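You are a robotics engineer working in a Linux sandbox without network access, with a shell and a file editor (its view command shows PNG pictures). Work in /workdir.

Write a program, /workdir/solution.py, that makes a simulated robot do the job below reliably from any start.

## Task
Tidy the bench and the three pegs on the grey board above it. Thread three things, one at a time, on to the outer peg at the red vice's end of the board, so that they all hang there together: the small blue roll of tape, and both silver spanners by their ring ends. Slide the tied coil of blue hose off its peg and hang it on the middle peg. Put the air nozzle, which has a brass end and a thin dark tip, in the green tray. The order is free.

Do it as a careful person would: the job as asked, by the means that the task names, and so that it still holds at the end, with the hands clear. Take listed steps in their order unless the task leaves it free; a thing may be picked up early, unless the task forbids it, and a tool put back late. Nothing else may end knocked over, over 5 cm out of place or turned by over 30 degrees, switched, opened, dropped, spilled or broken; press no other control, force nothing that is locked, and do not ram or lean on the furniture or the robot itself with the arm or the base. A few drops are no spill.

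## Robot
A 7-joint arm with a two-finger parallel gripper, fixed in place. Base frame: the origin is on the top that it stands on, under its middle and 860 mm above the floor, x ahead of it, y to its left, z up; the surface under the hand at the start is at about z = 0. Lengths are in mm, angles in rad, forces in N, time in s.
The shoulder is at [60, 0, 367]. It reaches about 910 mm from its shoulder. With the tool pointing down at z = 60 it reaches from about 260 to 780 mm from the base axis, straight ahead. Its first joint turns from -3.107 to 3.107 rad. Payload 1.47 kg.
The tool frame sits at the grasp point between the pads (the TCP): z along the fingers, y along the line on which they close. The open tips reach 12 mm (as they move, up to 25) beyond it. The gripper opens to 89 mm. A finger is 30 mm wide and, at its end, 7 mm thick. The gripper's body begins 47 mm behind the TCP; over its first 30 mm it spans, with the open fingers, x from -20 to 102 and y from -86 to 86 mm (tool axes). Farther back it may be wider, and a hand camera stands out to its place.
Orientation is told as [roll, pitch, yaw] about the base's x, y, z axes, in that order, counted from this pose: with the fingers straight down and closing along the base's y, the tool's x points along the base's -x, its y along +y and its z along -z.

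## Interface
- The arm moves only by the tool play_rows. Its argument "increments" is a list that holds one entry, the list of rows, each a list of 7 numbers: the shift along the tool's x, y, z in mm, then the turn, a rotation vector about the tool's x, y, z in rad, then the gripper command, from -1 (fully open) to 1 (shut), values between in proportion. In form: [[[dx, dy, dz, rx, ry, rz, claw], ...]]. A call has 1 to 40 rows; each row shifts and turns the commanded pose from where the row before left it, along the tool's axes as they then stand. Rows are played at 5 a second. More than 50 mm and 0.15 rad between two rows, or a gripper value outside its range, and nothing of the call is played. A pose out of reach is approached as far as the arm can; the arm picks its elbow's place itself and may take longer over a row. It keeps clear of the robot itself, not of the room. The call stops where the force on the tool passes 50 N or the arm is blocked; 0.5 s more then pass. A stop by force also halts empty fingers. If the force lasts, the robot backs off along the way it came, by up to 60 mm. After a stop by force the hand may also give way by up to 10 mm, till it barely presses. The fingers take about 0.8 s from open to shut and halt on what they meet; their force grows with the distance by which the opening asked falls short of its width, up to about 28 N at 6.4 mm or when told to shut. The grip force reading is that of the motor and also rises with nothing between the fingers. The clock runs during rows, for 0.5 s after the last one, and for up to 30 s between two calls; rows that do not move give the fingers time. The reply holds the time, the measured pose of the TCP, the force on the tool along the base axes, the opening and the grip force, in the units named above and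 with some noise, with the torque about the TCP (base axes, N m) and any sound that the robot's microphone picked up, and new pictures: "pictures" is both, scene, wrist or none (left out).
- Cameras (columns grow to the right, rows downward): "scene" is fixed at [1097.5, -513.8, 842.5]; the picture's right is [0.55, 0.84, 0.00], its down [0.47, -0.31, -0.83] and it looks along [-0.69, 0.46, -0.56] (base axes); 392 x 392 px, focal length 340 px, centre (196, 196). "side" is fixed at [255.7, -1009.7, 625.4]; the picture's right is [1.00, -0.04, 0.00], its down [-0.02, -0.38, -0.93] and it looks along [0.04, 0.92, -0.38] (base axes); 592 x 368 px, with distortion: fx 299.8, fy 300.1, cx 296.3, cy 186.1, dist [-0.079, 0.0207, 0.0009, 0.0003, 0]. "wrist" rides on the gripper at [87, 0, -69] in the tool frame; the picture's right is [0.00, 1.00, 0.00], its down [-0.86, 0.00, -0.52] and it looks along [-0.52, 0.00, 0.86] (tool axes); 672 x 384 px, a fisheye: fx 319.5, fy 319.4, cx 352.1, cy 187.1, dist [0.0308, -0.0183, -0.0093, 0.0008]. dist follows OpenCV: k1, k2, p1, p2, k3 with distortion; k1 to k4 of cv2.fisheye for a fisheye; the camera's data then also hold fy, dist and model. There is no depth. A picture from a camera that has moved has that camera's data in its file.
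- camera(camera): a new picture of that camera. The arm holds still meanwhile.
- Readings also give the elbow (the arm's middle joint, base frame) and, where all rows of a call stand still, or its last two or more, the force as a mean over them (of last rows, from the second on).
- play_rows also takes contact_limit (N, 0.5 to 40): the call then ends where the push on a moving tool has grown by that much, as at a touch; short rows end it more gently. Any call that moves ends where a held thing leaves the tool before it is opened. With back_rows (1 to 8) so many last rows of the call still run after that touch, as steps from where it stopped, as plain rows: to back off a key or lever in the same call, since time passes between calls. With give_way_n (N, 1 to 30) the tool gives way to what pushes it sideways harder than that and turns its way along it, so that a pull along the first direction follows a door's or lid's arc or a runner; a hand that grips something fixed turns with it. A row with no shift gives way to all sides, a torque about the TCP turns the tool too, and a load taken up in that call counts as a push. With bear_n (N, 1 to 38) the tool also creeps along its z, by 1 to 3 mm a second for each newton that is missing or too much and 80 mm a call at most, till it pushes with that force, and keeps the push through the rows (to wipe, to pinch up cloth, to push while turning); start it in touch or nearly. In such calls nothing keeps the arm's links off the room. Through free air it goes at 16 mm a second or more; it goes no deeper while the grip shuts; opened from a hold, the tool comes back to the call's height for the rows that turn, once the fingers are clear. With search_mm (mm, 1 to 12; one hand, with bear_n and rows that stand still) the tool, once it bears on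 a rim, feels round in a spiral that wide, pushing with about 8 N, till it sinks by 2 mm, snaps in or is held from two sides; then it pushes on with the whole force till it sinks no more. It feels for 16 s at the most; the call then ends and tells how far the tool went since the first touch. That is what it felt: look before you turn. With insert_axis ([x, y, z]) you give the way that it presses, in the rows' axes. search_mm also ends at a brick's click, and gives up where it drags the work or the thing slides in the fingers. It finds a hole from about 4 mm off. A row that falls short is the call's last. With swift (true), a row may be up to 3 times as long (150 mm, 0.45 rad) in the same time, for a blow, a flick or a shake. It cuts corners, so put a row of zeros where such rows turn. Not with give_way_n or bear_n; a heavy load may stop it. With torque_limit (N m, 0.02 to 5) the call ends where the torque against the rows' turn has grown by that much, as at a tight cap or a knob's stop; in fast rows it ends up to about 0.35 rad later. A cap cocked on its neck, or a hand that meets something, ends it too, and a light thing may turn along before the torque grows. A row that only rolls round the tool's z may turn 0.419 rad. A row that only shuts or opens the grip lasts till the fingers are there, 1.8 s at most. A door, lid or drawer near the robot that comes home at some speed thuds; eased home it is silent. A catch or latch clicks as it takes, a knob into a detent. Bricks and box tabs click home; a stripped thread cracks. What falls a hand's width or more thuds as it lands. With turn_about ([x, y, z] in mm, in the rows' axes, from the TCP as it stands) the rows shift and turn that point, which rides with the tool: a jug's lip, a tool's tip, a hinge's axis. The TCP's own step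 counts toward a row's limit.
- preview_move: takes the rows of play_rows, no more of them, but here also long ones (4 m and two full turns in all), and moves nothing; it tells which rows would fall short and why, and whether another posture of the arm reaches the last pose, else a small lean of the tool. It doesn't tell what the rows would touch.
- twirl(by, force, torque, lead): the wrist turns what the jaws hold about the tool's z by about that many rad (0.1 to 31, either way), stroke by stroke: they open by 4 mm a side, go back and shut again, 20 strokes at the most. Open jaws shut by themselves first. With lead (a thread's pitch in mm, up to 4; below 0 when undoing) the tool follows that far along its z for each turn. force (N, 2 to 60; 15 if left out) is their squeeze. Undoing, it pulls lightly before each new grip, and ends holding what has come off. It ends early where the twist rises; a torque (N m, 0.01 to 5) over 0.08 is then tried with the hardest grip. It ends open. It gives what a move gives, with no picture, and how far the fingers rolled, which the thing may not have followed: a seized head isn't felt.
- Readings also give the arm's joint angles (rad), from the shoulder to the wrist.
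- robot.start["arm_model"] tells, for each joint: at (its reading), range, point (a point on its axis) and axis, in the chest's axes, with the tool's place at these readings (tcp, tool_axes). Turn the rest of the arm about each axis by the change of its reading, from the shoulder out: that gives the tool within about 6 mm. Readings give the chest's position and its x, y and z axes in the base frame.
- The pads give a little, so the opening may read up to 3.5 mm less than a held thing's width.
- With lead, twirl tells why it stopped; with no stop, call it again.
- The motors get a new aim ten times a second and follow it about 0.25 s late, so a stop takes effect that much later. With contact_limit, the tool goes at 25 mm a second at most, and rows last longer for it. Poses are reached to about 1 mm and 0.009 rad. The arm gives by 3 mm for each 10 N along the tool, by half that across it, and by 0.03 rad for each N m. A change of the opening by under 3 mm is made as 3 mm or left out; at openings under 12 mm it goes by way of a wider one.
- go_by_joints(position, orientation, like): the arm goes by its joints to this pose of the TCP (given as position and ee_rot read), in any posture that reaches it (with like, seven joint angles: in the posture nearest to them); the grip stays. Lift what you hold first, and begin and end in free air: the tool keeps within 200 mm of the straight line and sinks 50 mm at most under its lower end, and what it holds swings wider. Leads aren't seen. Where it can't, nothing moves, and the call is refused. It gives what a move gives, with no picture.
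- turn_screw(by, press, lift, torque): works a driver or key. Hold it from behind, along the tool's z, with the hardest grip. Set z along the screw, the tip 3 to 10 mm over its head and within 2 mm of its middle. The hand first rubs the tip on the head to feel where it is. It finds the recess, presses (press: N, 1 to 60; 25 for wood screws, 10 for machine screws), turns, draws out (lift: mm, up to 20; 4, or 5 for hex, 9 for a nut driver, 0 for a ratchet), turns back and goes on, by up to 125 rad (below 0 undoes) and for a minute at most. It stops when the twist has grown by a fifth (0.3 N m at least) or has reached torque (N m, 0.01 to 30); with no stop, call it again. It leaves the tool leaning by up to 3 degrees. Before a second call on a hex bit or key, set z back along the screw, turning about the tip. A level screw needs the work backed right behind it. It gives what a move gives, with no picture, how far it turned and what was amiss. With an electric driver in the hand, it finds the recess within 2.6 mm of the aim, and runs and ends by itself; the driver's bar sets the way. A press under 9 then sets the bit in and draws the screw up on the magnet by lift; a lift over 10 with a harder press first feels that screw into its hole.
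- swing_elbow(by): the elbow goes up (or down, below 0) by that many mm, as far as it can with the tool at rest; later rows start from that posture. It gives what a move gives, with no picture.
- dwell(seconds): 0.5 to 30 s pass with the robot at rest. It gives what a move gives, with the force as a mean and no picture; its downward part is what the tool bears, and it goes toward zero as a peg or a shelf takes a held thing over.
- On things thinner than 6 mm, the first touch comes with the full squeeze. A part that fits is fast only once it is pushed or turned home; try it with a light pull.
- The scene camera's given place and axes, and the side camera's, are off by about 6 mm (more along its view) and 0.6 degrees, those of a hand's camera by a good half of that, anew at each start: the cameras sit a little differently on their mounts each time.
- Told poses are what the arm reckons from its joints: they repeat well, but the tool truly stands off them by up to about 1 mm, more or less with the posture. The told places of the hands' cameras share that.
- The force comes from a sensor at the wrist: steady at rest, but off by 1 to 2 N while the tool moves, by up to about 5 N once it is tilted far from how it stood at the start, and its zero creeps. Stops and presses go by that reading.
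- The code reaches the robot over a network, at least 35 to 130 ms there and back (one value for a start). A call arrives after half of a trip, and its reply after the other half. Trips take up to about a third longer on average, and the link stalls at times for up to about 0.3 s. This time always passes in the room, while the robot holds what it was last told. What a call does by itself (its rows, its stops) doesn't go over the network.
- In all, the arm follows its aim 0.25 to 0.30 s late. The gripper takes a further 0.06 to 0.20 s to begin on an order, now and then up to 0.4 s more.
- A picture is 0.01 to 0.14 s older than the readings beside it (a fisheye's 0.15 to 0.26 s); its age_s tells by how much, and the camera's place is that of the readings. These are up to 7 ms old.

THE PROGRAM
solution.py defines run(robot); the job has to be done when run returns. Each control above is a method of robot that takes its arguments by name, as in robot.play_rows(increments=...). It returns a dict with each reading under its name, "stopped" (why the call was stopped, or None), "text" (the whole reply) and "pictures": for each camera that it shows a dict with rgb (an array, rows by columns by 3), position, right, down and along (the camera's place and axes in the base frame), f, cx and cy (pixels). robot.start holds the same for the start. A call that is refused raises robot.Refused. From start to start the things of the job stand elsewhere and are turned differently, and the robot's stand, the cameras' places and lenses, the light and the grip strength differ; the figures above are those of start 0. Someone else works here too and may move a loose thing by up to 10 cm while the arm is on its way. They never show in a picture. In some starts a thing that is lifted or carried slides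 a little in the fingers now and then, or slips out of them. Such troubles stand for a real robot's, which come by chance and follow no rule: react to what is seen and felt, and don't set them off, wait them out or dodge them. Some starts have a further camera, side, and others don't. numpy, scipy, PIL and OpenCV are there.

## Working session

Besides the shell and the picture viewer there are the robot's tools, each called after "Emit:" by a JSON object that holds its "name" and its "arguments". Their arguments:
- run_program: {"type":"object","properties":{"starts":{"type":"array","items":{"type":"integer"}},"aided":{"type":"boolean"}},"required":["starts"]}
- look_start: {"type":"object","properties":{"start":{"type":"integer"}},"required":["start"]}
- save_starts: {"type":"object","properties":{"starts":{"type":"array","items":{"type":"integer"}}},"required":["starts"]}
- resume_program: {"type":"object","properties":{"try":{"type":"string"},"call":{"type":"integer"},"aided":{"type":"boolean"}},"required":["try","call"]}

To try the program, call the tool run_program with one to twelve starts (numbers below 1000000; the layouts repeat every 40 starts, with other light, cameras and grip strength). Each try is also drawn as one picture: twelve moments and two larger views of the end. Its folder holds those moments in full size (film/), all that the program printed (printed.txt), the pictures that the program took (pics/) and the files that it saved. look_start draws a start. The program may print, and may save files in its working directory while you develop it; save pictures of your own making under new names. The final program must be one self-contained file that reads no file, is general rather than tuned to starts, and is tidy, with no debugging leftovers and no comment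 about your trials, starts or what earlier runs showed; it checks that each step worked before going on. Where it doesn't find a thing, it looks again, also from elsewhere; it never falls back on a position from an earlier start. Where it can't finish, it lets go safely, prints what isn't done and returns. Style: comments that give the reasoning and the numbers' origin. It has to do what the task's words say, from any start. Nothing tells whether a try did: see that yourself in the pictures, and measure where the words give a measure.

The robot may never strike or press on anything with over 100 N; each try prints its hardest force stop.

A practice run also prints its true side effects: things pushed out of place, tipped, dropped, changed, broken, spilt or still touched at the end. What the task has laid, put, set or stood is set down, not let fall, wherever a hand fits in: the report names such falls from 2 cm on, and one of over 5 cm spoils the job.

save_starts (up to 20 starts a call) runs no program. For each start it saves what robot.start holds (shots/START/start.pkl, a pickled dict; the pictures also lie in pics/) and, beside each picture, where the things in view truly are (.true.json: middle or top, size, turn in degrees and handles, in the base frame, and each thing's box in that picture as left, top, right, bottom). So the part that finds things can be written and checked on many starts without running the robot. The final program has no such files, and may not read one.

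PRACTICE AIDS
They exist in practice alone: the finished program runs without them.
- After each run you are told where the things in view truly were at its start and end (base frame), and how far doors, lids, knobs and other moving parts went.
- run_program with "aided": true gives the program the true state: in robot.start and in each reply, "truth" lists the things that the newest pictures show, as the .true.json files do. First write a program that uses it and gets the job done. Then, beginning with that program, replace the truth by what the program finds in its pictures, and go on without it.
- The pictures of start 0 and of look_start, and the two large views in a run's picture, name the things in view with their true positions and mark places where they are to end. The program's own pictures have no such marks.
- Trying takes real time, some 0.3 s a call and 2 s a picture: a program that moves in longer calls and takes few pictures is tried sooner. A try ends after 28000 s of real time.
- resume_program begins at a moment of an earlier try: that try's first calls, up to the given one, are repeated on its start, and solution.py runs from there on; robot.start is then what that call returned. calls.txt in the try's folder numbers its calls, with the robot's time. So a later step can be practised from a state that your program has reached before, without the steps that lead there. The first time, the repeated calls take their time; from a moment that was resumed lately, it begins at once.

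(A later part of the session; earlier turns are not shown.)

```bash
cd /workdir; wc -l src/*; cat src/10_head.py src/20_model.py src/30_arm.py
```

```text
   93 src/10_head.py
  126 src/20_model.py
  184 src/30_arm.py
  123 src/40_view.py
  189 src/50_board.py
  301 src/60_bench.py
  178 src/70_grips.py
  676 src/80_job.py
 1870 total
"""Tidies the bench: moves the hose coil, hangs the spanners and the tape, puts the nozzle in the tray.

Everything is found with the hand's camera. Lengths are in mm, angles in rad unless a name or a
comment says degrees, forces in N. The sizes of things were measured in rectified pictures.
"""
import heapq
import itertools

import cv2
import numpy as np
from scipy import ndimage, optimize
from scipy.spatial.transform import Rotation

UP = np.array([0.0, 0.0, 1.0])
TOOL_AT_ZERO = np.diag([-1.0, 1.0, -1.0])  # the tool's axes where roll, pitch and yaw read zero
DEG = np.pi / 180


class Failed(Exception):
    """A step did not work; its text says what was seen or felt."""


class Missing(Failed):
    """A thing was looked for everywhere and not found."""


# ---------------------------------------------------------------------------------- geometry

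def unit(v):
    v = np.asarray(v, float)
    return v / np.linalg.norm(v, axis=-1, keepdims=True)


def heading(angle):
    return np.array([np.cos(angle), np.sin(angle), 0.0])


def bearing(v):
    return np.arctan2(v[1], v[0])


def turn(vector):
    return Rotation.from_rotvec(vector).as_matrix()


def turn_between(a, b):
    """The rotation vector, in the axes a, that brings a to b."""
    return Rotation.from_matrix(a.T @ b).as_rotvec()


def tool_axes(z, x):
    """The tool's axes (as columns) with the fingers along z and the camera on the side of x."""
    z = unit(z)
    x = unit(x - z * np.dot(x, z))
    return np.column_stack([x, np.cross(z, x), z])


def roll_pitch_yaw(axes):
    """The tool's orientation as the robot takes it; the roll is what remains, so a level tool is no trouble."""
    m = axes @ TOOL_AT_ZERO
    yaw, pitch = bearing(m[:, 0]), np.arctan2(-m[2, 0], np.hypot(m[0, 0], m[1, 0]))
    rest = turn([0, -pitch, 0]) @ turn([0, 0, -yaw]) @ m
    return [float(np.arctan2(rest[2, 1], rest[1, 1])), float(pitch), float(yaw)]


def compose(a, b):
    """The pose b, given in the frame a, in the frame that a is given in; a pose is (position, axes)."""
    return a[0] + a[1] @ b[0], a[1] @ b[1]


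def invert(pose):
    return -pose[1].T @ pose[0], pose[1].T


def moved(pose, shift):
    return pose[0] + shift, pose[1]


def between(a, b, step, angle):
    """Poses from a (left out) to b in a straight line, at most step and angle apart."""
    shift, spin = b[0] - a[0], turn_between(a[1], b[1])
    n = max(1, int(np.ceil(max(np.linalg.norm(shift) / step, np.linalg.norm(spin) / angle))))
    return [(a[0] + shift * k / n, a[1] @ turn(spin * k / n)) for k in range(1, n + 1)]


def through(poses, step, angle):
    return [pose for a, b in zip(poses, poses[1:]) for pose in between(a, b, step, angle)]


def circle(centre, radius, e1, e2, n=48):
    a = np.arange(n)[:, None] * 2 * np.pi / n
    return centre + radius * (np.cos(a) * e1 + np.sin(a) * e2)


# ------------------------------------------------------------------------- the robot's shape

OPEN = 88.8           # the widest opening, as it reads
TRANSIT_Z = 250.0     # the tallest thing on the bench, the gauge's column, ends about 25 mm lower
PLATE = np.array([[-140.0, -120.0, 62.0], [140.0, 220.0, 106.0]])  # the robot's own base plate
MAST = np.array([-110.0, 160.0])  # its own camera mast, with the space that the arm keeps from it


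def tip_reach(opening):
    """How far the fingertips stand beyond the TCP; felt on a flat top at these openings."""
    return float(np.interp(opening, [0, 13, 27, 45, 62, OPEN], [24.4, 25.3, 25.3, 23.6, 20.9, 12.3]))


def hand_spheres(opening):
    """The hand as spheres (x, y, z, radius in the tool frame): fingers, links, body, camera."""
    tip, half = tip_reach(opening), opening / 2
    knuckle_y = np.interp(opening, [0, 44, OPEN], [46, 60, 75])
    knuckle_z = np.interp(opening, [0, 44, OPEN], [-42, -52, -68])
    spheres = [(-42, 0, -92, 19), (-42, 0, -110, 19), (92, 0, -83, 20), (60, 0, -106, 12), (0, 0, -76, 27)]
    for s in (-1, 1):
        for x in (-11, 0, 11):
            spheres += [(x, s * (half + 3.5), tip - 4, 4), (x * 0.8, s * (half + 7), tip - 17, 7),
                        (x * 0.8, s * (half + 7), tip - 32, 7)]
        spheres += [(0, s * (half + 11), tip - 50, 14), (0, s * knuckle_y, knuckle_z, 12),
                    (0, s * (half + 11 + knuckle_y) / 2, (tip - 50 + knuckle_z) / 2, 12),
                    (0, s * 27, -76, 27), (0, s * 16, -118, 35), (15, s * 43, -58, 10), (-15, s * 43, -58, 10)]
    return np.array(spheres, float)


def clear_of_stand(centres, radii):
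    """How far spheres stay from the robot's plate, foot, column and mast."""
    x, y, z = np.moveaxis(centres, -1, 0)
    plate = np.linalg.norm(centres - np.clip(centres, PLATE[0], PLATE[1]), axis=-1)
    foot = np.hypot(np.maximum(np.hypot(x, y) - 100, 0), np.maximum(z - PLATE[0, 2], 0))
    column = np.hypot(np.hypot(x - 60, y), np.maximum(z - 367, 0)) - 48
    from_mast = np.hypot(x - MAST[0], y - MAST[1])
    mast = np.minimum(np.hypot(from_mast, np.maximum(z - 830, 0)) - 48, np.hypot(from_mast, z - 870) - 80)
    return np.minimum.reduce([plate, foot, column, mast]) - radii


class Kinematics:
    """The arm's model; every method takes many postures at once."""

    SHOULDER = slice(0, 4)    # spheres that turn on the column
    UPPER_ARM = slice(0, 10)
    FOREARM = slice(10, 15)
    WRIST = 15                # this sphere and all after it ride with the wrist or the hand
    HAND = 19

    def __init__(self, start):
        model = start["arm_model"]
        chest, origin = np.array(start["chest axes"]).T, np.array(start["chest position"])
        self.at = np.array(model["at"])
        self.axes = unit(np.array(model["axis"]) @ chest.T)
        self.points = np.array(model["point"]) @ chest.T + origin
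        self.tcp = chest @ model["tcp"] + origin
        self.tool = chest @ np.array(model["tool_axes"]).T
        self.shoulder = self.points[1]
        self.low, self.high = np.array(model["range"]).T + [[0.06], [-0.06]]
        self.low[3] = 0.56  # the elbow is straight at 0.40; nearer to that the arm follows rows badly
        self.cross = np.array([np.cross(np.eye(3), axis) for axis in self.axes])

    def forward(self, q):
        """The TCP, the tool's axes, and each joint's axis and a point on it."""
        q = np.atleast_2d(q)
        rotation, shift = np.tile(np.eye(3), (len(q), 1, 1)), np.zeros((len(q), 3))
        axes, points = [], []
        for j, k in enumerate(self.cross):
            axes.append(rotation @ self.axes[j])
            points.append(rotation @ self.points[j] + shift)
            a = (q[:, j] - self.at[j])[:, None, None]
            rotation = rotation @ (np.eye(3) + np.sin(a) * k + (1 - np.cos(a)) * (k @ k))
            shift = points[-1] - rotation @ self.points[j]
        return rotation @ self.tcp + shift, rotation @ self.tool, np.array(axes), np.array(points)

    def inverse(self, pose, q, rounds):
        """Least-norm steps toward the pose, as the arm itself takes them; also tells which arrive."""
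        for _ in range(rounds):
            tcp, tool, axes, points = self.forward(q)
            spin = Rotation.from_matrix(pose[1] @ tool.transpose(0, 2, 1)).as_rotvec()
            error = np.hstack([(pose[0] - tcp) / 300, spin])  # 300 mm weigh as much as 1 rad
            jacobian = np.concatenate([np.cross(axes, tcp - points) / 300, axes], 2).transpose(1, 0, 2)
            damped = jacobian.transpose(0, 2, 1) @ jacobian + 2e-4 * np.eye(6)
            step = (jacobian @ np.linalg.solve(damped, error[..., None]))[..., 0]
            step /= np.maximum(1, 2 * np.abs(step).max(1, keepdims=True))
            q = np.clip(q + step, self.low, self.high)
        return q, np.linalg.norm(error, axis=1) < 3e-3

    def spheres(self, q, hand):
        """Centres and radii of spheres that cover the moving links and the hand."""
        tcp, tool, a, p = self.forward(q)
        shoulder, elbow, wrist = p[1], p[3], p[4]
        knee = wrist - 280 * a[4]
        links = [(shoulder + along * a[2] + aside * a[1], r) for along, aside, r in
                 ((0, 80, 45), (60, 80, 45), (110, 55, 48), (150, 10, 46), (215, 0, 48))]
        links += [(elbow, 48), (elbow - 80 * a[3], 46), ((elbow + knee) / 2 - 80 * a[3], 46),
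                  (knee - 70 * a[3], 46), (knee, 46)]
        links += [(wrist - back * a[4] - aside * a[5], r) for back, aside, r in
                  ((220, 0, 43), (160, 0, 42), (100, 25, 40), (50, 50, 38), (0, 50, 40))]
        links += [(wrist, 42)] + [(tcp - back * tool[:, :, 2], 41) for back in (260, 210, 165)]
        centres = np.concatenate([np.stack([c for c, _ in links], 1),
                                  tcp[:, None] + hand[:, :3] @ tool.transpose(0, 2, 1)], 1)
        return centres, np.concatenate([[r for _, r in links], hand[:, 3]])

    @staticmethod
    def wrist_margin(q):
        """Below zero with the wrist bent far back at the roll where go_by_joints may swap postures and sweep wide."""
        return np.maximum(q[:, 5] + 1.15, np.abs(q[:, 6] - 1.0) - 0.35)

    def clearance(self, q, hand, room):
        """The least gap of each posture to the robot itself and to the room."""
        centres, radii = self.spheres(q, hand)

        def gap(a, b):
            apart = np.linalg.norm(centres[:, a, None] - centres[:, None, b], axis=-1)
            return (apart - radii[a, None] - radii[b]).min((1, 2))

        moving = slice(self.SHOULDER.stop, None)
        return np.minimum.reduce([
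            clear_of_stand(centres[:, moving], radii[moving]).min(1),
            room(centres[:, moving], radii[moving]).min(1),
            gap(slice(self.FOREARM.start + 1, None), self.SHOULDER),
            gap(slice(self.WRIST, None), self.UPPER_ARM),
            gap(slice(self.HAND, None), self.FOREARM) + 10])  # these two are built to pass closely


# ------------------------------------------------------------------------------------ moving

NO_LOAD = np.zeros((0, 4))


class Arm:
    """Moves the robot and remembers its last reading."""

    def __init__(self, robot):
        self.robot = robot
        self.reading = robot.start
        self.model = Kinematics(robot.start)
        self.random = np.random.default_rng(0)
        self.claw = -1.0
        self.load = NO_LOAD   # spheres round what the hand carries
        self.bumps = []       # where the tool was bound for when it met something in what seemed free air

    @property
    def pose(self):
        angles = Rotation.from_euler("xyz", self.reading["ee_rot"])
        return np.array(self.reading["position"], float), angles.as_matrix() @ TOOL_AT_ZERO

    @property
    def joints(self):
        return np.array(self.reading["joint angles"], float)

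    @property
    def opening(self):
        return self.reading["width"]

    @property
    def force(self):
        return np.array(self.reading["force"], float)

    def hand(self):
        return np.vstack([hand_spheres(self.opening), self.load])

    def play(self, rows, **options):
        """Plays the rows; returns why they were stopped, or None."""
        for first in range(0, len(rows), 40):
            self.reading = self.robot.play_rows(increments=[rows[first:first + 40]], **options)
            if self.reading["stopped"]:
                return self.reading["stopped"]
        return None

    def follow(self, poses, step=30.0, angle=0.12, **options):
        """Goes through the poses in straight lines; a row lasts 0.2 s, so step sets the speed."""
        rows, (position, axes) = [], self.pose
        for to, to_axes in through([self.pose] + list(poses), step, angle):
            rows.append([*map(float, axes.T @ (to - position)), *map(float, turn_between(axes, to_axes)), self.claw])
            position, axes = to, to_axes
        return self.play(rows, **options)

    def go(self, poses, **options):
        """As follow, through what should be free air."""
        stopped = self.follow(poses, **options)
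        if stopped:
            raise Failed(stopped)
        if np.linalg.norm(self.pose[0] - poses[-1][0]) > 8:
            raise Failed("the arm fell short of its aim")

    def retrace(self, path, **options):
        """Goes back to the start of a path from wherever on it the tool stands."""
        def off(k):
            a, b = path[k][0], path[k + 1][0]
            share = np.clip((self.pose[0] - a) @ (b - a) / max((b - a) @ (b - a), 1e-6), 0, 1)
            return np.linalg.norm(a + share * (b - a) - self.pose[0])

        self.go(path[min(range(len(path) - 1), key=off)::-1], **options)

    def touch(self, shift, step, limit):
        """Creeps by that shift; True if it met something on the way."""
        return bool(self.follow([moved(self.pose, shift)], step=step, contact_limit=limit))

    def rest(self, **options):
        self.play([[0.0] * 6 + [self.claw]], **options)

    def set_opening(self, opening):
        self.claw = float(np.clip(1 - 2 * opening / OPEN, -1, 1))
        self.rest()
        return self.opening

    def shut(self):
        """Shuts by 5 mm at a time: at full speed, a finger that rode up on something would strike a blow."""
        self.claw = 1.0
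        self.play([[0.0] * 6 + [float(1 - 2 * opening / OPEN)] for opening in np.arange(self.opening - 5, 12, -5)]
                  + [[0.0] * 6 + [self.claw]])
        return self.opening

    def postures(self, poses, room, hand=None, seeds=120):
        """Ways to go through the poses in straight lines, best first.

        Each is (cost, posture at the first pose, posture at the last). They are solved at the last pose, the
        hardest one, and traced back from there.
        """
        model, hand = self.model, self.hand() if hand is None else hand
        q = self.random.uniform(model.low, model.high, (seeds, 7))
        q[:seeds // 4] = np.clip(self.joints + self.random.normal(0, 0.4, (seeds // 4, 7)), model.low, model.high)
        q[0] = self.joints
        q, alive = model.inverse(poses[-1], q, 40)
        q = last = q[alive]
        gap, slack, jerk = np.full(len(q), np.inf), np.full(len(q), np.inf), np.zeros(len(q))
        for pose in [poses[-1]] + through(poses[::-1], 30, 0.12):
            if not len(q):
                return []
            before = q
            q, alive = model.inverse(pose, q, 4)
            gap = np.minimum(gap, model.clearance(q, hand, room))
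            slack = np.minimum(slack, np.minimum(q - model.low, model.high - q).min(1))
            jerk = np.maximum(jerk, np.abs(q - before).max(1))  # large near a singular posture
            alive &= (gap > 0) & (slack > 1e-3)
            q, last, gap, slack, jerk = (x[alive] for x in (q, last, gap, slack, jerk))
        if not len(q):
            return []
        elbow_z = model.forward(q)[3][3][:, 2]
        cost = (0.25 * np.linalg.norm(q - self.joints, axis=1) + np.maximum(0, 40 - gap) / 15
                + 6 * np.maximum(0, 0.25 - slack) + 6 * np.maximum(0, jerk - 0.2) - elbow_z / 200)
        return [(cost[i], q[i], last[i]) for i in np.argsort(cost) if model.wrist_margin(q[[i]]) > 0]

    def route(self, goal, room):
        """Postures that lead to the goal by straight lines in joint space, or None."""
        model, hand, here = self.model, self.hand(), self.joints

        def gaps(q):
            return np.minimum(model.clearance(q, hand, room), 20 + 100 * model.wrist_margin(q))

        ends = gaps(np.array([here, goal]))

        def free(a, b):
            q = np.linspace(a, b, int(np.abs(b - a).max() / 0.05) + 2)
            # 20 mm of gap are asked for, less only while leaving or nearing a tight end.
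            need = np.minimum(20, np.minimum(ends[0] - 3 + 40 * np.abs(q - here).max(1),
                                             ends[1] - 3 + 40 * np.abs(q - goal).max(1)))
            return (gaps(q) > need).all()

        if free(here, goal):
            return [goal]
        vias = here + self.random.uniform(0, 1, (600, 1)) * (goal - here)
        vias += self.random.normal(0, 1, (600, 7)) * self.random.uniform(0.15, 0.9, (600, 1))
        vias = np.clip(vias, model.low, model.high)
        vias = vias[gaps(vias) > 35]
        vias = vias[np.argsort(np.linalg.norm(vias - here, axis=1) + np.linalg.norm(vias - goal, axis=1))]
        leaving, nearing = [], []
        for via in vias[:60]:
            leaves, nears = free(here, via), free(via, goal)
            if leaves and nears:
                return [via, goal]
            leaving += [via] * bool(leaves)
            nearing += [via] * bool(nears)
        for a, b in itertools.product(leaving[:6], nearing[:6]):
            if free(a, b):
                return [a, b, goal]
        return None

    def swing(self, goal):
        """Goes along a straight line in joint space; False if the arm refuses or strays from it.

        Over a long step go_by_joints may choose another posture and sweep wide, so the steps are short.
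        Each takes about a second, so shorter ones still carry a load gently.
        """
        step = 0.2 if len(self.load) else 0.35
        for q in np.linspace(self.joints, goal, int(np.abs(goal - self.joints).max() / step) + 2)[1:]:
            tcp, tool = (x[0] for x in self.model.forward(q)[:2])
            try:
                self.reading = self.robot.go_by_joints(position=tcp.tolist(), orientation=roll_pitch_yaw(tool),
                                                       like=q.tolist())
            except self.robot.Refused:
                return False
            if self.reading["stopped"]:
                if self.opening > 3:  # nothing has slipped out, so something stood in the way
                    self.bumps.append(tcp)
                raise Failed(self.reading["stopped"])
            if np.abs(self.joints - q).max() > 0.4:
                return False
        return True

    def travel(self, postures, room):
        """Goes to the first of these postures that a free route leads to; False if there is none."""
        for _, goal, _ in postures[:24:3]:
            route = self.route(goal, room)
            if route and all(self.swing(q) for q in route):
                return True
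        return False
```

```bash
cd /workdir; cat src/40_view.py src/50_board.py
```

```text
# ---------------------------------------------------------------------------------- pictures

CAMERA = np.array([87.0, 0.0, -69.0])  # the hand camera's place in the tool frame


def chroma(rgb):
    """Brightness, greenness and blueness as logarithms: shade shifts only the first."""
    r, g, b = np.moveaxis(np.log(rgb + 6.0), -1, 0)  # the 6 keeps the grain of dark parts small
    return g, g - (r + b) / 2, b - r


def balanced(rgb, gains):
    """Takes out a colour cast, which scales sRGB values plus 14; a clipped channel is as bright as any other."""
    true = np.maximum((rgb + 14) * np.float32(gains) - 14, 0)
    return true + ramp(rgb, 215, 245) * (true.max(-1, keepdims=True) - true)


class View:
    """A picture of the hand's fisheye camera, with the tool's pose and opening at that time."""

    def __init__(self, picture, pose, opening, mount, gains):
        self.picture, self.pose, self.opening = picture, pose, opening
        self.rgb = picture["rgb"].astype(np.float32)
        self.focal = np.array([picture["f"], picture["fy"]])
        self.centre = np.array([picture["cx"], picture["cy"]])
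        self.light, self.green, self.blue = chroma(cv2.GaussianBlur(balanced(self.rgb, gains), (0, 0), 0.7))
        self.remount(mount)

    def remount(self, mount):
        """Corrects the told place of the camera by a shift and a turn in the tool's axes."""
        u, _, v = np.linalg.svd(np.array([self.picture[k] for k in ("right", "down", "along")]))
        self.position = self.picture["position"] + self.pose[1] @ mount[:3]
        self.axes = u @ v @ turn(self.pose[1] @ mount[3:]).T

    def stretch(self, angle):
        k, a = self.picture["dist"], angle * angle
        return 1 + a * (k[0] + a * (k[1] + a * (k[2] + a * k[3])))

    def project(self, points):
        q = (points - self.position) @ self.axes.T
        radius = np.hypot(q[..., 0], q[..., 1]) + 1e-9
        angle = np.minimum(np.arctan2(radius, q[..., 2]), 1.35)  # beyond the lens's circle anyway
        return self.centre + self.focal * q[..., :2] * (angle * self.stretch(angle) / radius)[..., None]

    def rays(self, pixels):
        xy = (np.asarray(pixels, float) - self.centre) / self.focal
        angle = radius = np.linalg.norm(xy, axis=-1, keepdims=True) + 1e-9
        for _ in range(6):
            angle = radius / self.stretch(np.minimum(angle, 1.35))
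        return np.concatenate([np.sin(angle) * xy / radius, np.cos(angle)], -1) @ self.axes

    def on_plane(self, pixels, point, normal):
        rays = self.rays(pixels)
        return self.position + rays * (np.dot(point - self.position, normal) / (rays @ normal))[..., None]

    def sample(self, image, points):
        """The values of an image of this view's size where the points show; zero outside it."""
        pixels = self.project(points).astype(np.float32)
        values = cv2.remap(image, pixels.reshape(-1, *pixels.shape[-2:]), None, cv2.INTER_LINEAR)
        return values.reshape(pixels.shape[:-1] + image.shape[2:])

    def of_tool(self, points):
        return self.pose[0] + points @ self.pose[1].T

    def scale(self, point):
        """Pixels to a mm at that point."""
        return self.focal[0] / np.linalg.norm(point - self.position)

    def shows(self):
        """1 where the picture shows the room, 0 on the hand and outside the lens's circle."""
        mask = np.zeros(self.light.shape, np.uint8)
        cv2.circle(mask, tuple(int(c) for c in self.centre), int(1.06 * self.focal[0]), 1, -1)
        for *centre, radius in hand_spheres(self.opening):
            if centre[0] < 30:  # the camera does not see itself; 4 mm are added for its unknown mount
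                point = self.of_tool(np.array(centre))
                cv2.circle(mask, tuple(int(c) for c in self.project(point)), int((radius + 4) * self.scale(point)), 0, -1)
        return mask.astype(np.float32)


def white_balance(picture, pose, opening):
    """The gains that make the fingers' pads the neutral grey that they are."""
    view = View(picture, pose, opening, np.zeros(6), np.ones(3))
    pads = view.of_tool(np.array([[x, side * opening / 2, z] for x in range(-9, 10, 2)
                                  for side in (-1, 1) for z in range(-24, 5, 2)]))
    colours = view.sample(cv2.GaussianBlur(view.rgb, (0, 0), 0.7), pads) + 14
    return np.median(colours[:, 1:2] / colours, 0)


class Eye:
    """Takes the hand camera's pictures and keeps what is known of its mount and colours."""

    def __init__(self, arm):
        self.arm, self.mount = arm, np.zeros(6)
        self.gains = white_balance(arm.reading["pictures"]["wrist"], arm.pose, arm.opening)

    def last(self):
        return View(self.arm.reading["pictures"]["wrist"], self.arm.pose, self.arm.opening, self.mount, self.gains)

    def look(self):
        self.arm.rest(pictures="wrist")  # a picture is up to 0.26 s old, so the arm first comes to rest
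        return self.last()


def camera_pose(place, azimuth, pitch):
    """The tool's pose with its camera at that place, uppermost, and the fingers that far below level."""
    axes = turn(UP * azimuth) @ turn([0, pitch, 0]) @ tool_axes(heading(0), UP)
    return place - axes @ CAMERA, axes


def ramp(values, zero, one):
    return np.clip((values - zero) / (one - zero), 0, 1).astype(np.float32)


def peak(scores):
    """The highest score and its place (column, row), refined by a parabola in each direction."""
    row, column = np.unravel_index(np.argmax(scores), scores.shape)
    place = []
    for line, i in ((scores[row], column), (scores[:, column], row)):
        a, b, c = line[i - 1:i + 2] if 0 < i < len(line) - 1 else (0, 1, 0)
        place.append(i + 0.5 * (a - c) / min(a - 2 * b + c, -1e-9))
    return float(scores[row, column]), np.array(place)


# ----------------------------------------------------------------- finding the coil and pegs

COIL_RADIUS = 61.0        # to the middle of its bundle of turns
COIL_SAG = 54.0           # from a peg's axis down to the centre of the coil on it
ROD_RADIUS = 3.0          # a peg is a round rod,
ROD_LENGTH = 70.0         # level for this long from the board to its bend,
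TIP_LENGTH = 15.0         # with a tip
TIP_SLOPE = 37 * DEG      # that is turned up


def hose_pixels(view):
    """The hose is the bluest thing about: 0.95 to 1.4, against 0.15 for the board."""
    return (view.blue > 0.6) & (view.shows() > 0)


def miss_circle(view, rays, centre, normal, radius):
    """By how far each ray passes the circle, and at which of its 120 points."""
    across = unit(np.cross(normal, UP))
    points = circle(centre, radius, across, np.cross(normal, across), 120) - view.position
    squared = (points ** 2).sum(1) - (rays @ points.T) ** 2
    return np.sqrt(np.maximum(squared.min(1), 1e-6)), squared.argmin(1)


def fit_coil(sightings, centre, yaw):
    """Fits an upright ring to rays of hose; gives its centre, its normal's bearing and how much of it shows."""
    def misses(x):
        return [miss_circle(view, rays, x[:3], heading(x[3]), COIL_RADIUS) for view, rays in sightings]

    fit = optimize.least_squares(lambda x: np.concatenate([m for m, _ in misses(x)]), [*centre, yaw],
                                 loss="cauchy", f_scale=8.0, x_scale=[1, 1, 1, 0.02], diff_step=1e-4, max_nfev=40)
    miss, where = (np.concatenate(part) for part in zip(*misses(fit.x)))
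    shown = len(set(where[miss < 8] // 4)) / 30
    return fit.x[:3], fit.x[3], shown * np.mean(miss < 8)


def hose_rays(view, mask):
    pixels = np.argwhere(mask)[:, ::-1]
    return view.rays(pixels[::max(1, len(pixels) // 400)])


def find_coil(view):
    """The coil's centre and the level direction into the board behind it, or None."""
    hose = hose_pixels(view)
    closed = cv2.dilate(hose.astype(np.uint8), np.ones((13, 13), np.uint8))  # bridges the ties
    contours, tree = cv2.findContours(closed, cv2.RETR_CCOMP, cv2.CHAIN_APPROX_NONE)
    best = (0.8, None)
    for contour, (_, _, _, parent) in zip(contours, tree[0] if contours else []):
        if parent < 0 or cv2.contourArea(contour) < 500:
            continue
        rim = cv2.drawContours(np.zeros_like(closed), [contour], 0, 1, 44)
        rays = hose_rays(view, hose & (rim > 0))
        middle = unit(view.rays(contour[:, 0]).mean(0))
        centre = view.position + middle * COIL_RADIUS / np.percentile(np.linalg.norm(rays - middle, axis=1), 90)
        for guess in (-0.7, 0.0, 0.7):
            at, yaw, quality = fit_coil([(view, rays)], centre, bearing(middle) + guess)
            into = heading(yaw) * np.sign(heading(yaw) @ middle)
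            # Through the coil shows the bluish grey board, and it hangs well above the bench.
            behind = view.sample(view.blue, circle(at, 30, np.cross(into, UP), UP))
            if quality > best[0] and at[2] > 200 and abs(np.median(behind) - 0.13) < 0.15:
                best = (quality, (at, into))
    return best[1]


def refit_coil(views, centre, into, within=16):
    """The coil again, from the hose that shows near where it is thought to be."""
    sightings = []
    for view in views:
        rays = hose_rays(view, hose_pixels(view))
        rays = rays[miss_circle(view, rays, centre, into, COIL_RADIUS)[0] < within] if len(rays) else rays
        if len(rays) > 40:
            sightings.append((view, rays))
    if not sightings:
        return centre, into, 0.0
    centre, yaw, quality = fit_coil(sightings, centre, bearing(into))
    return centre, heading(yaw), quality


def off_the_board(view):
    """0 on the plain board, 1 on what differs from it in brightness or, like bare steel, in hue."""
    light, _, blue = chroma(cv2.medianBlur(view.picture["rgb"], 61).astype(np.float32))
    warmer = cv2.GaussianBlur(blue - chroma(view.rgb)[2], (0, 0), 1.2)
    return np.maximum(ramp(np.abs(view.light - light), 0.04, 0.24), ramp(warmer, 0.04, 0.13))


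def tip_direction(into):
    return -into * np.cos(TIP_SLOPE) + UP * np.sin(TIP_SLOPE)


def match_peg(view, odd, bend, into, within, rod=30.0):
    """Where the bend of a peg shows, by the outline of its tip and that much rod; and a score of up to 1."""
    across = np.cross(into, UP)
    at = view.project(bend)
    half = int(1.3 * (rod + 8) * view.scale(bend)) + 6

    def outline(radius, longer):
        image = np.zeros((8 * half + 4, 8 * half + 4), np.uint8)  # drawn four times as fine
        for axis, length in ((into, rod), (tip_direction(into), TIP_LENGTH + longer)):
            rims = [circle(end, radius, across, np.cross(axis, across), 20) for end in (bend, bend + axis * length)]
            corners = (view.project(np.vstack(rims)) - at + half + 0.5) * 4 - 0.5
            cv2.fillConvexPoly(image, cv2.convexHull(np.round(corners * 16).astype(np.int32)), 255, shift=4)
        return cv2.resize(image, None, fx=0.25, fy=0.25, interpolation=cv2.INTER_AREA).astype(np.float32)

    inside = outline(ROD_RADIUS, 0)
    beside = outline(2 * ROD_RADIUS, ROD_RADIUS) - inside
    reach = int(within * view.scale(bend)) + 2
    if not (0 <= at[0] < odd.shape[1] and 0 <= at[1] < odd.shape[0]):
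        return 0.0, at
    window = cv2.getRectSubPix(odd, (2 * (half + reach) + 1,) * 2, tuple(map(float, at)))
    score, place = peak(cv2.matchTemplate(window, inside / inside.sum() - beside / beside.sum(), cv2.TM_CCORR))
    return score, at + place - reach


def pegs_beside(views, coil, into):
    """Rough bends of the free pegs on either side of the coil, nearest first.

    The rods are level, so in a level plane at their height they show as bars at the same place
    from every viewpoint.
    """
    across = np.cross(into, UP)
    steps, depths, heights = np.arange(-440.0, 441, 2), np.arange(-80.0, 111, 2), np.arange(40.0, 71, 2)
    grid = coil + heights[:, None, None, None] * UP + depths[:, None, None] * into + steps[:, None] * across
    seen = np.minimum.reduce([view.sample(off_the_board(view) * view.shows(), grid) for view in views])
    bars = ndimage.uniform_filter(seen, (1, 31, 3))
    bars -= np.maximum(np.roll(bars, 7, 2), np.roll(bars, -7, 2))
    bars[:, :, np.abs(steps) < COIL_RADIUS + 25] = 0
    along = bars.max((0, 1))
    found = []
    for k in np.flatnonzero((along > 0.45) & (along == ndimage.maximum_filter1d(along, 41))):
        i, j = np.unravel_index(np.argmax(bars[:, :, k]), bars.shape[:2])
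        found.append(grid[i, j, k] - into * 42)  # the bar's middle is this far from the bend
    return sorted(found, key=lambda bend: np.linalg.norm(bend - coil))


def fit_pegs(views, bends, into, mount):
    """Fits two pegs' bends to the views, and with them the camera's mount unless that is given.

    Gives the bends, the way into the board, the mount and, for each peg, its misses in mm in the views that showed it.
    """
    odd = [off_the_board(view) for view in views]
    # The mount is said to be off by some 3.5 mm and 0.35 degrees.
    spread = np.repeat([3.5, 0.35 * DEG], 3) * (1 if mount is None else 1e-3)
    bends, given = np.array(bends), np.zeros(6) if mount is None else mount
    mount = given
    for within, rod in ((16, 55.0), (5, 30.0), (3, 30.0)):
        sightings = []
        for (view, image), k in itertools.product(zip(views, odd), range(len(bends))):
            view.remount(mount)
            score, pixel = match_peg(view, image, bends[k], into, within, rod)
            if score > 0.45:
                sightings.append((view, k, pixel))

        def misses(x):
            for view in views:
                view.remount(given + x[:6] * spread)
            at = x[6:].reshape(-1, 3)
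            return np.array([(view.project(at[k]) - pixel) / view.scale(at[k]) for view, k, pixel in sightings])

        def cost(x):  # a sighting is good to 0.4 mm; the last part only holds a peg that nothing showed
            return np.concatenate([misses(x).ravel() / 0.4, x[:6], (x[6:] - bends.ravel()) / 50])

        x = optimize.least_squares(cost, np.concatenate([(mount - given) / spread, bends.ravel()]), loss="soft_l1", f_scale=2).x
        off = [np.linalg.norm(miss) for miss in misses(x)]
        bends, mount = x[6:].reshape(-1, 3), given + x[:6] * spread
        into = unit(np.cross(UP, bends[-1] - bends[0]))  * np.sign(np.cross(UP, bends[-1] - bends[0]) @ into)
    return bends, into, mount, [[o for o, s in zip(off, sightings) if s[1] == k] for k in range(len(bends))]



class Board:
    """The bends of the three pegs, the coil's own first, and the level direction into the board."""

    def __init__(self, bends, into):
        self.bends, self.into = np.array(bends), into
        self.across = np.cross(into, UP) * np.sign(np.cross(into, UP) @ (bends[-1] - bends[0]))

    def gaps(self, centres, near):
        """Distances to the board and its pegs; unless near, also to all that may hang on them."""
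        axes = np.column_stack([self.across, self.into, UP])
        points, pegs = (centres - self.bends[0]) @ axes, (self.bends - self.bends[0]) @ axes
        # An air line comes down about 200 mm beyond the coil's peg and 30 mm before the bends.
        gaps = [np.hypot(np.maximum(points[..., 0] + 170, 0), np.maximum(-60 - points[..., 1], 0))]
        if near:
            boxes = [(peg + [-3, -15, -3], peg + [3, ROD_LENGTH, 12]) for peg in pegs]
        else:
            boxes = [([-75, -15, -175], pegs[-1] + [75, ROD_LENGTH, 20])]
        # The board ends about 210 mm below its pegs.
        boxes.append(([-2000, ROD_LENGTH - (0 if near else 15), -260], [2000, 2000, 2000]))
        return np.minimum.reduce(gaps + [np.linalg.norm(points - np.clip(points, *box), axis=-1) for box in boxes])
```

```bash
cd /workdir; cat src/60_bench.py
```

```text
# ------------------------------------------------------------- finding the things on the bench

BENCH_HUE = (0.155, 0.08)  # the greenness and blueness of the bench's mat
RING_X = 74.4              # from a spanner's middle to the middle of its ring
RING_RADII = (7.3, 10.5)
TAPE_RADII = (16.0, 20.0, 31.0)  # its bore, its card core, its outside


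def material(view, name):
    """How much each pixel looks like that material, from 0 to 1; the limits lie between the things' hues."""
    green, blue = view.green - BENCH_HUE[0], view.blue - BENCH_HUE[1]
    if name.startswith("not "):
        return 1 - material(view, name[4:])
    if name == "backdrop":  # the mat, which a sheen may pale, or the blue rag
        backdrop = np.maximum(ramp(green, -0.105, -0.06) * ramp(np.abs(blue), 0.25, 0.12), material(view, "blue"))
        return cv2.dilate(backdrop, np.ones((3, 3)))  # bright things bleed their hue a pixel into it
    return {"bare": lambda: ramp(green, -0.09, -0.04) * ramp(green, 0.14, 0.08) * ramp(np.abs(blue), 0.25, 0.12),
            "tray": lambda: ramp(green, 0.04, 0.12) * ramp(np.abs(blue), 0.35, 0.2),
            "grey": lambda: ramp(green, -0.04, -0.11) * ramp(np.abs(blue + 0.1), 0.4, 0.25),
            "blue": lambda: ramp(blue, 0.2, 0.4),
            "brass": lambda: ramp(blue, -0.25, -0.5) * ramp(green, -0.45, -0.3),
            "red": lambda: ramp(green, -0.45, -0.6) * ramp(blue, -0.5, -0.8)}[name]()


def bar(x, y, start, end, half_width):
    """The distance from a bar along x, below zero inside it; the outlines below are such distances."""
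    return np.maximum(np.maximum(start - x, x - end), np.abs(y) - half_width)


def annulus(x, y, inner, outer):
    return np.abs(np.hypot(x, y) - (inner + outer) / 2) - (outer - inner) / 2


def spanner_outline(x, y):
    head = np.maximum(np.hypot(x + 73.5, y) - 14.5, -bar(x, y, -100, -70, 6.5))
    return np.minimum.reduce([annulus(x - RING_X, y, *RING_RADII), head, bar(x, y, -66, 66, 6.3 - x / 55)])


def tape_outline(x, y):
    return np.hypot(x, y) - TAPE_RADII[2]


def nozzle_outline(x, y):
    return np.minimum.reduce([bar(x, y, 38, 50, 8), bar(x, y, -27, 40, 6), bar(x, y, -51, 0, 2)])


def tray_outline(x, y):
    return bar(x, y, -55, 55, 50)


def round_about(outline, near, far, side=0):
    """A band along an outline; with a side, only on its left (1) or right (-1)."""
    return lambda x, y: np.maximum.reduce([near - outline(x, y), outline(x, y) - far, -side * y - 9 * (side == 0)])


class Shape:
    """A kind of thing as it lies: x runs along it, toward a spanner's ring or the nozzle's brass end.

    Each part is (material, outline, heights); it looks the same again after a turn by period.
    """

    def __init__(self, name, outline, radius, thickness, period, parts):
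        self.name, self.outline, self.radius, self.thickness = name, outline, radius, thickness
        self.period, self.parts = period, parts
        size = max(thickness / 2, 7)
        x, y = np.mgrid[-radius:radius + 1:size, -2 * size:2.1 * size:size].reshape(2, -1)
        self.spheres = np.array([(u, v, thickness / 2, size) for u, v in zip(x, y) if outline(u, v) < 0])

    def points(self, frame):
        """The centres of the spheres that cover it where it lies in that frame."""
        return placed(frame, self.spheres[:, :3])


SPANNER = Shape("spanner", spanner_outline, 98, 9, 2 * np.pi, [
    ("grey", lambda x, y: spanner_outline(x, y) + 20 * (np.abs(x) > 58), [6]),
    ("grey", lambda x, y: spanner_outline(x, y) + 20 * (np.abs(x) < 45), [6]),
    ("backdrop", round_about(spanner_outline, 1.5, 8, 1), [6]),
    ("backdrop", round_about(spanner_outline, 1.5, 8, -1), [6])])
TAPE = Shape("tape", tape_outline, 48, 19, 0, [
    ("blue", lambda x, y: annulus(x, y, *TAPE_RADII[1:]), [19]),
    ("not blue", lambda x, y: annulus(x, y, 10, TAPE_RADII[1]), [19]),
    ("not blue", round_about(tape_outline, 3, 12), [0, 19])])
NOZZLE = Shape("nozzle", nozzle_outline, 62, 16, 2 * np.pi, [
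    ("brass", lambda x, y: bar(x, y, 13, 50, 6), [9]), ("grey", lambda x, y: bar(x, y, -27, 11, 3), [8]),
    ("backdrop", round_about(nozzle_outline, 2, 9), [8])])
TRAY = Shape("tray", tray_outline, 86, 30, np.pi, [
    ("tray", round_about(tray_outline, -12, 0), [2, 30]), ("not tray", round_about(tray_outline, 0, 10), [2, 30])])


def lying(position, yaw):
    """The frame of a thing that lies on the bench."""
    return np.array([position[0], position[1], 0.0]), turn(UP * yaw)


def placed(frame, points):
    return frame[0] + np.asarray(points) @ frame[1].T


def in_sight(view, points):
    """1 where the points are in the picture and hidden neither by the hand nor by the robot's plate."""
    seen = view.sample(view.shows(), points)
    for z in PLATE[:, 2]:
        share = (z - points[..., 2:]) / (view.position[2] - points[..., 2:] + 1e-6)
        xy = (points + (view.position - points) * share)[..., :2]
        seen[(xy > PLATE[0, :2]).all(-1) & (xy < PLATE[1, :2]).all(-1) & (np.abs(share[..., 0] - 0.5) < 0.5)] = 0
    return seen


def shape_scores(view, shape, frame, reach, pitch, angles):
    """How well the shape fits, by angle, y and x about that frame: the product of its parts' fits."""
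    half = int(shape.radius / pitch)
    steps = np.arange(-half - int(reach / pitch), half + int(reach / pitch) + 1) * pitch
    grid = frame[0] + steps[:, None, None] * frame[1][:, 1] + steps[:, None] * frame[1][:, 0]
    x, y = np.meshgrid(*[np.arange(-half, half + 1) * pitch] * 2)
    scores = 1
    for name, outline, heights in shape.parts:
        planes = np.array([grid + z * frame[1][:, 2] for z in heights])
        seen, image = in_sight(view, planes).min(0), view.sample(material(view, name), planes)
        # A tall thing stands only where it shows both at its foot and at its top.
        image = seen * (image.max(0) if name.startswith("not ") else image.min(0))
        fits = []
        for cos, sin in zip(np.cos(angles), np.sin(angles)):
            mask = ramp(outline(x * cos + y * sin, y * cos - x * sin), pitch / 2, -pitch / 2)
            match, shown = (cv2.matchTemplate(i, mask / mask.sum(), cv2.TM_CCORR) for i in (image, seen))
            fits.append((match + 0.1 * (1 - shown)) / (shown + 0.2 * (1 - shown)))  # a hidden part counts half
        scores = scores * np.array(fits)
    return scores


def refine(view, shape, frame, reach=10):
    """The shape's score and frame, found within that reach and 8 degrees of the given one."""
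    angles = np.arange(-8, 9, 2) * DEG if shape.period else np.zeros(1)
    scores = shape_scores(view, shape, frame, reach, 1.0, angles)
    _, (k, _) = peak(scores.max((1, 2))[None])
    score, place = peak(scores[int(round(k))])
    angle = np.interp(k, np.arange(len(angles)), angles)
    return score, (frame[0] + frame[1][:, :2] @ (place - reach), frame[1] @ turn(UP * angle))


def find_lying(view, shape, near=None, reach=520):
    """The things of that shape on the bench as (score, frame), best first."""
    origin = lying(view.position if near is None else near, 0)
    angles = np.arange(0, shape.period + 1e-3, 6 * DEG)
    scores = shape_scores(view, shape, origin, reach, 3.0, angles)
    best, found = scores.max(0), []
    places = np.argwhere((best > 0.25) & (best == ndimage.maximum_filter(best, 21)))
    for row, column in sorted(places, key=lambda place: -best[tuple(place)])[:4]:
        position = origin[0][:2] + 3.0 * (np.array([column, row]) - len(best) // 2)
        angle = angles[scores[:, row, column].argmax()]
        fits = [refine(view, shape, lying(position, angle + half)) for half in (0, np.pi)[:1 + (shape is SPANNER)]]
        # A bright ring swells in the picture and may pass for the open end, unless that is in sight as well.
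        found.append(max(fits, key=lambda f: f[0] + 0.09 * in_sight(view, placed(f[1], [[RING_X, 0, 6]]))[0]))
    return sorted([f for f in found if f[0] > 0.3], key=lambda f: -f[0])


def overlap(shape, frame, point):
    """Whether a thing seen at that point would have to be the one that lies in that frame."""
    x, y, _ = (point - frame[0]) @ frame[1]
    return np.hypot(x, y) < 28 or shape.outline(x, y) < 10


def displacement(shape, was, now):
    """The least move, in the base frame, that brings a lying thing from one frame to the other."""
    angle = bearing(now[1][:, 0]) - bearing(was[1][:, 0])
    angle = (angle + shape.period / 2) % shape.period - shape.period / 2 if shape.period else 0.0
    return now[0] - turn(UP * angle) @ was[0], turn(UP * angle)


def fit_ring(view, held):
    """The frame of a held spanner in the tool's, from the edges of its ring; and a score of up to 1.

    Between the pads it can slide along itself and pivot; the small shift aside takes up the camera's error.
    """
    image = cv2.GaussianBlur(np.log(view.rgb + 12), (0, 0), 0.8)
    angles = np.arange(0, 360, 7.5) * DEG
    radial = np.array([heading(a) for a in angles])
    camera = compose(invert(compose(view.pose, held)), (view.position, view.axes))[0] - [RING_X, 0, 0]
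    facing, free, top = radial @ camera > 9, np.cos(angles) > -0.75, UP * SPANNER.thickness
    # The rim of the hole, its far rim where the wall inside shows, and the outline but for the shank.
    normals = np.vstack([radial, radial[radial @ camera < -9], radial[free]])
    edges = np.vstack([RING_RADII[0] * radial + top, RING_RADII[0] * radial[radial @ camera < -9],
                       (RING_RADII[1] * radial + top * ~facing[:, None])[free]]) + [RING_X, 0, 0]
    pinch, best = np.array([0, 0, tip_reach(12) - 3]), np.zeros(3)
    for spans, steps in (((16, 4, 12), (0.8, 0.8, 4)), ((2.4, 0.8, 4), (0.2, 0.2, 1))):
        slides, asides, pivots = (b + np.arange(-span, span + 0.01, step) for b, span, step in zip(best, spans, steps))
        shifts = np.array([[slide, aside, 0] for slide in slides for aside in asides])
        results = []
        for pivot in pivots:
            spin = turn([0, pivot * DEG, 0])
            frame = compose((pinch - spin @ pinch, spin), held)
            origin, axes = compose(view.pose, frame)
            outer, inner = (view.sample(image, origin + (shifts[:, None] + edges + side * normals) @ axes.T)
                            for side in (0.45, -0.45))
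            scores = np.tanh(np.linalg.norm(outer - inner, axis=-1) / 0.3).mean(1) - 0.003 * abs(pivot)
            k = np.argmax(scores)
            results.append((scores[k], [*shifts[k, :2], pivot], compose(frame, (shifts[k], np.eye(3)))))
        score, best, frame = max(results, key=lambda result: result[0])
    return score, frame


def spanners_hanging(view, bend, into):
    """How many spanners hang on a peg, in a view from some 40 degrees aside.

    They mirror the room, so only their sharp upright edges tell: those of one span up to 14 mm, of two 19 or more.
    """
    middle = bend + into * ROD_LENGTH / 2
    steps, drops = np.arange(-42.0, 42, 0.5), np.arange(58.0, 112, 1.5)  # below where the tape ends
    points = middle + steps[:, None] * unit(np.cross(middle - view.position, UP)) - drops[:, None, None] * UP
    image = ndimage.uniform_filter1d(view.sample(cv2.GaussianBlur(np.log(view.rgb + 12), (0, 0), 0.7), points), 5, 0)
    shown = view.sample(view.shows(), points)[:, 3:]
    sharp = (np.linalg.norm(image[:, 3:] - image[:, :-3], axis=-1) * shown).sum(0) > 0.14 * np.maximum(shown.sum(0), 12)
    return 0 if not sharp.any() else 1 if np.ptp(steps[3:][sharp]) < 16.5 else 2


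def tape_hanging(view, bend, into):
    """1 if the tape's blue face shows on a peg, else 0; spanners before it hide up to half of it."""
    middle = bend - UP * (TAPE_RADII[0] - ROD_RADIUS)
    face = circle(middle, np.mean(TAPE_RADII[1:]), np.cross(into, UP), UP)
    points = face + np.arange(-10.0, ROD_LENGTH, 3)[:, None, None] * into
    return int(view.sample(material(view, "blue"), points).mean(1).max() > 0.35)


def largest_patch(mask):
    patches = ndimage.label(mask)[0]
    return patches == 1 + np.argmax(np.bincount(patches.ravel(), minlength=2)[1:])


class Bench:
    """What may stand on the bench: the space through which no view has yet shown bare mat."""

    CELL, LAYER, REACH = 8.0, 15.0, 960.0

    def __init__(self):
        steps, heights = np.arange(-self.REACH, self.REACH, self.CELL), np.arange(3.0, TRANSIT_Z + 60, self.LAYER)
        self.points = np.stack(np.meshgrid(steps, steps, heights, indexing="ij"), -1)
        self.ground = self.points[:, :, 0]
        self.solid = self.points[..., 2] < TRANSIT_Z - 10
        self.bare = np.zeros(self.ground.shape[:2], bool)  # as the newest view of each place showed it
        self.inland = np.zeros(self.ground.shape[:2])      # how far each place lies within the bench's edge
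        self.vice = (5000.0, None)  # the largest red patch so far: its area in square mm, and its middle

    def add(self, view):
        red = largest_patch(view.sample(material(view, "red"), self.points[:, :, 3]) > 0.5)
        if red.sum() * self.CELL ** 2 > self.vice[0]:
            self.vice = (red.sum() * self.CELL ** 2, self.ground[red].mean(0))
        bare = material(view, "bare") * view.shows()
        if bare.max() > 0.8:  # the gauge's column has the mat's hue, but is darker
            bare = cv2.erode(bare * (view.light > np.median(view.light[bare > 0.8]) - 0.4), np.ones((3, 3)))
        points = self.points[self.solid]
        pixels = np.round(view.project(points)).astype(int)
        inside = ((pixels >= 0) & (pixels < bare.shape[::-1])).all(1) & (points[:, 2] < view.position[2])
        self.solid[self.solid] = ~inside | (bare[tuple((pixels * inside[:, None]).T[::-1])] < 0.8)
        seen = in_sight(view, self.ground) > 0.9
        self.bare[seen] = view.sample(material(view, "bare"), self.ground)[seen] > 0.6
        self.find_edge()

    def find_edge(self):
        """The bench's top is the hull of the largest bare patch, as the floor has green specks too."""
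        cells = np.argwhere(largest_patch(ndimage.binary_opening(~self.solid[:, :, 0], np.ones((5, 5)))))
        top = np.zeros(self.inland.shape, np.uint8)
        if len(cells):
            cv2.fillConvexPoly(top, cv2.convexHull(cells[:, ::-1].astype(np.int32)), 1)
        self.inland = ndimage.distance_transform_edt(top, self.CELL)

    def cells(self, points):
        indices = np.round((points - self.ground[0, 0])[..., :2] / self.CELL).astype(int)
        return tuple(np.moveaxis(np.clip(indices, 0, len(self.ground) - 1), -1, 0))

    def from_edge(self, points):
        return self.inland[self.cells(points)]

    def was_bare(self, shape, frame):
        """Whether bare mat has shown where a thing lies now, so that it must have come there since."""
        return self.solid[:, :, 0][self.cells(shape.points(frame))].mean() < 0.55

    def open_top(self):
        """The cells of the top but for its rim and what the robot's plate covers."""
        xy = self.ground[..., :2]
        return (self.inland > 25) & ~((xy > PLATE[0, :2] - 25) & (xy < PLATE[1, :2] + 25)).all(-1)

    def clutter(self, known):
        """A function that gives the distances of points from all that may stand there, but for the known things."""
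        solid = self.solid & (self.open_top() & self.solid[:, :, 0])[..., None]
        for shape, frame in known:
            fringe = 4 if self.was_bare(shape, frame) else 14  # what it hid from all views, if it always lay there
            solid[shape.outline(*np.moveaxis((self.ground - frame[0]) @ frame[1][:, :2], -1, 0)) < fringe] = False
        # Space that was only ever seen against the floor floats; real things rise from the top.
        solid = ndimage.binary_propagation(solid & (self.points[..., 2] < self.LAYER), np.ones((3, 3, 3)), solid)
        solid = np.flip(np.logical_or.accumulate(np.flip(solid, 2), 2), 2)
        size = np.array([self.CELL, self.CELL, self.LAYER])
        solid[0, 0, 0] = True  # the distances need something to be counted from
        distance = ndimage.distance_transform_edt(~solid, size) - ndimage.distance_transform_edt(solid, size)
        return lambda points: ndimage.map_coordinates(
            distance, np.moveaxis((points - self.points[0, 0, 0]) / size, -1, 0), order=1, mode="nearest")

    def free_places(self, radius):
        """Points of the bench with that much bare mat all round, or the roomiest that there are."""
        room = ndimage.distance_transform_edt(self.bare & self.open_top(), self.CELL)[::4, ::4]
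        return self.ground[::4, ::4][room >= min(radius, 0.8 * room.max())]
```

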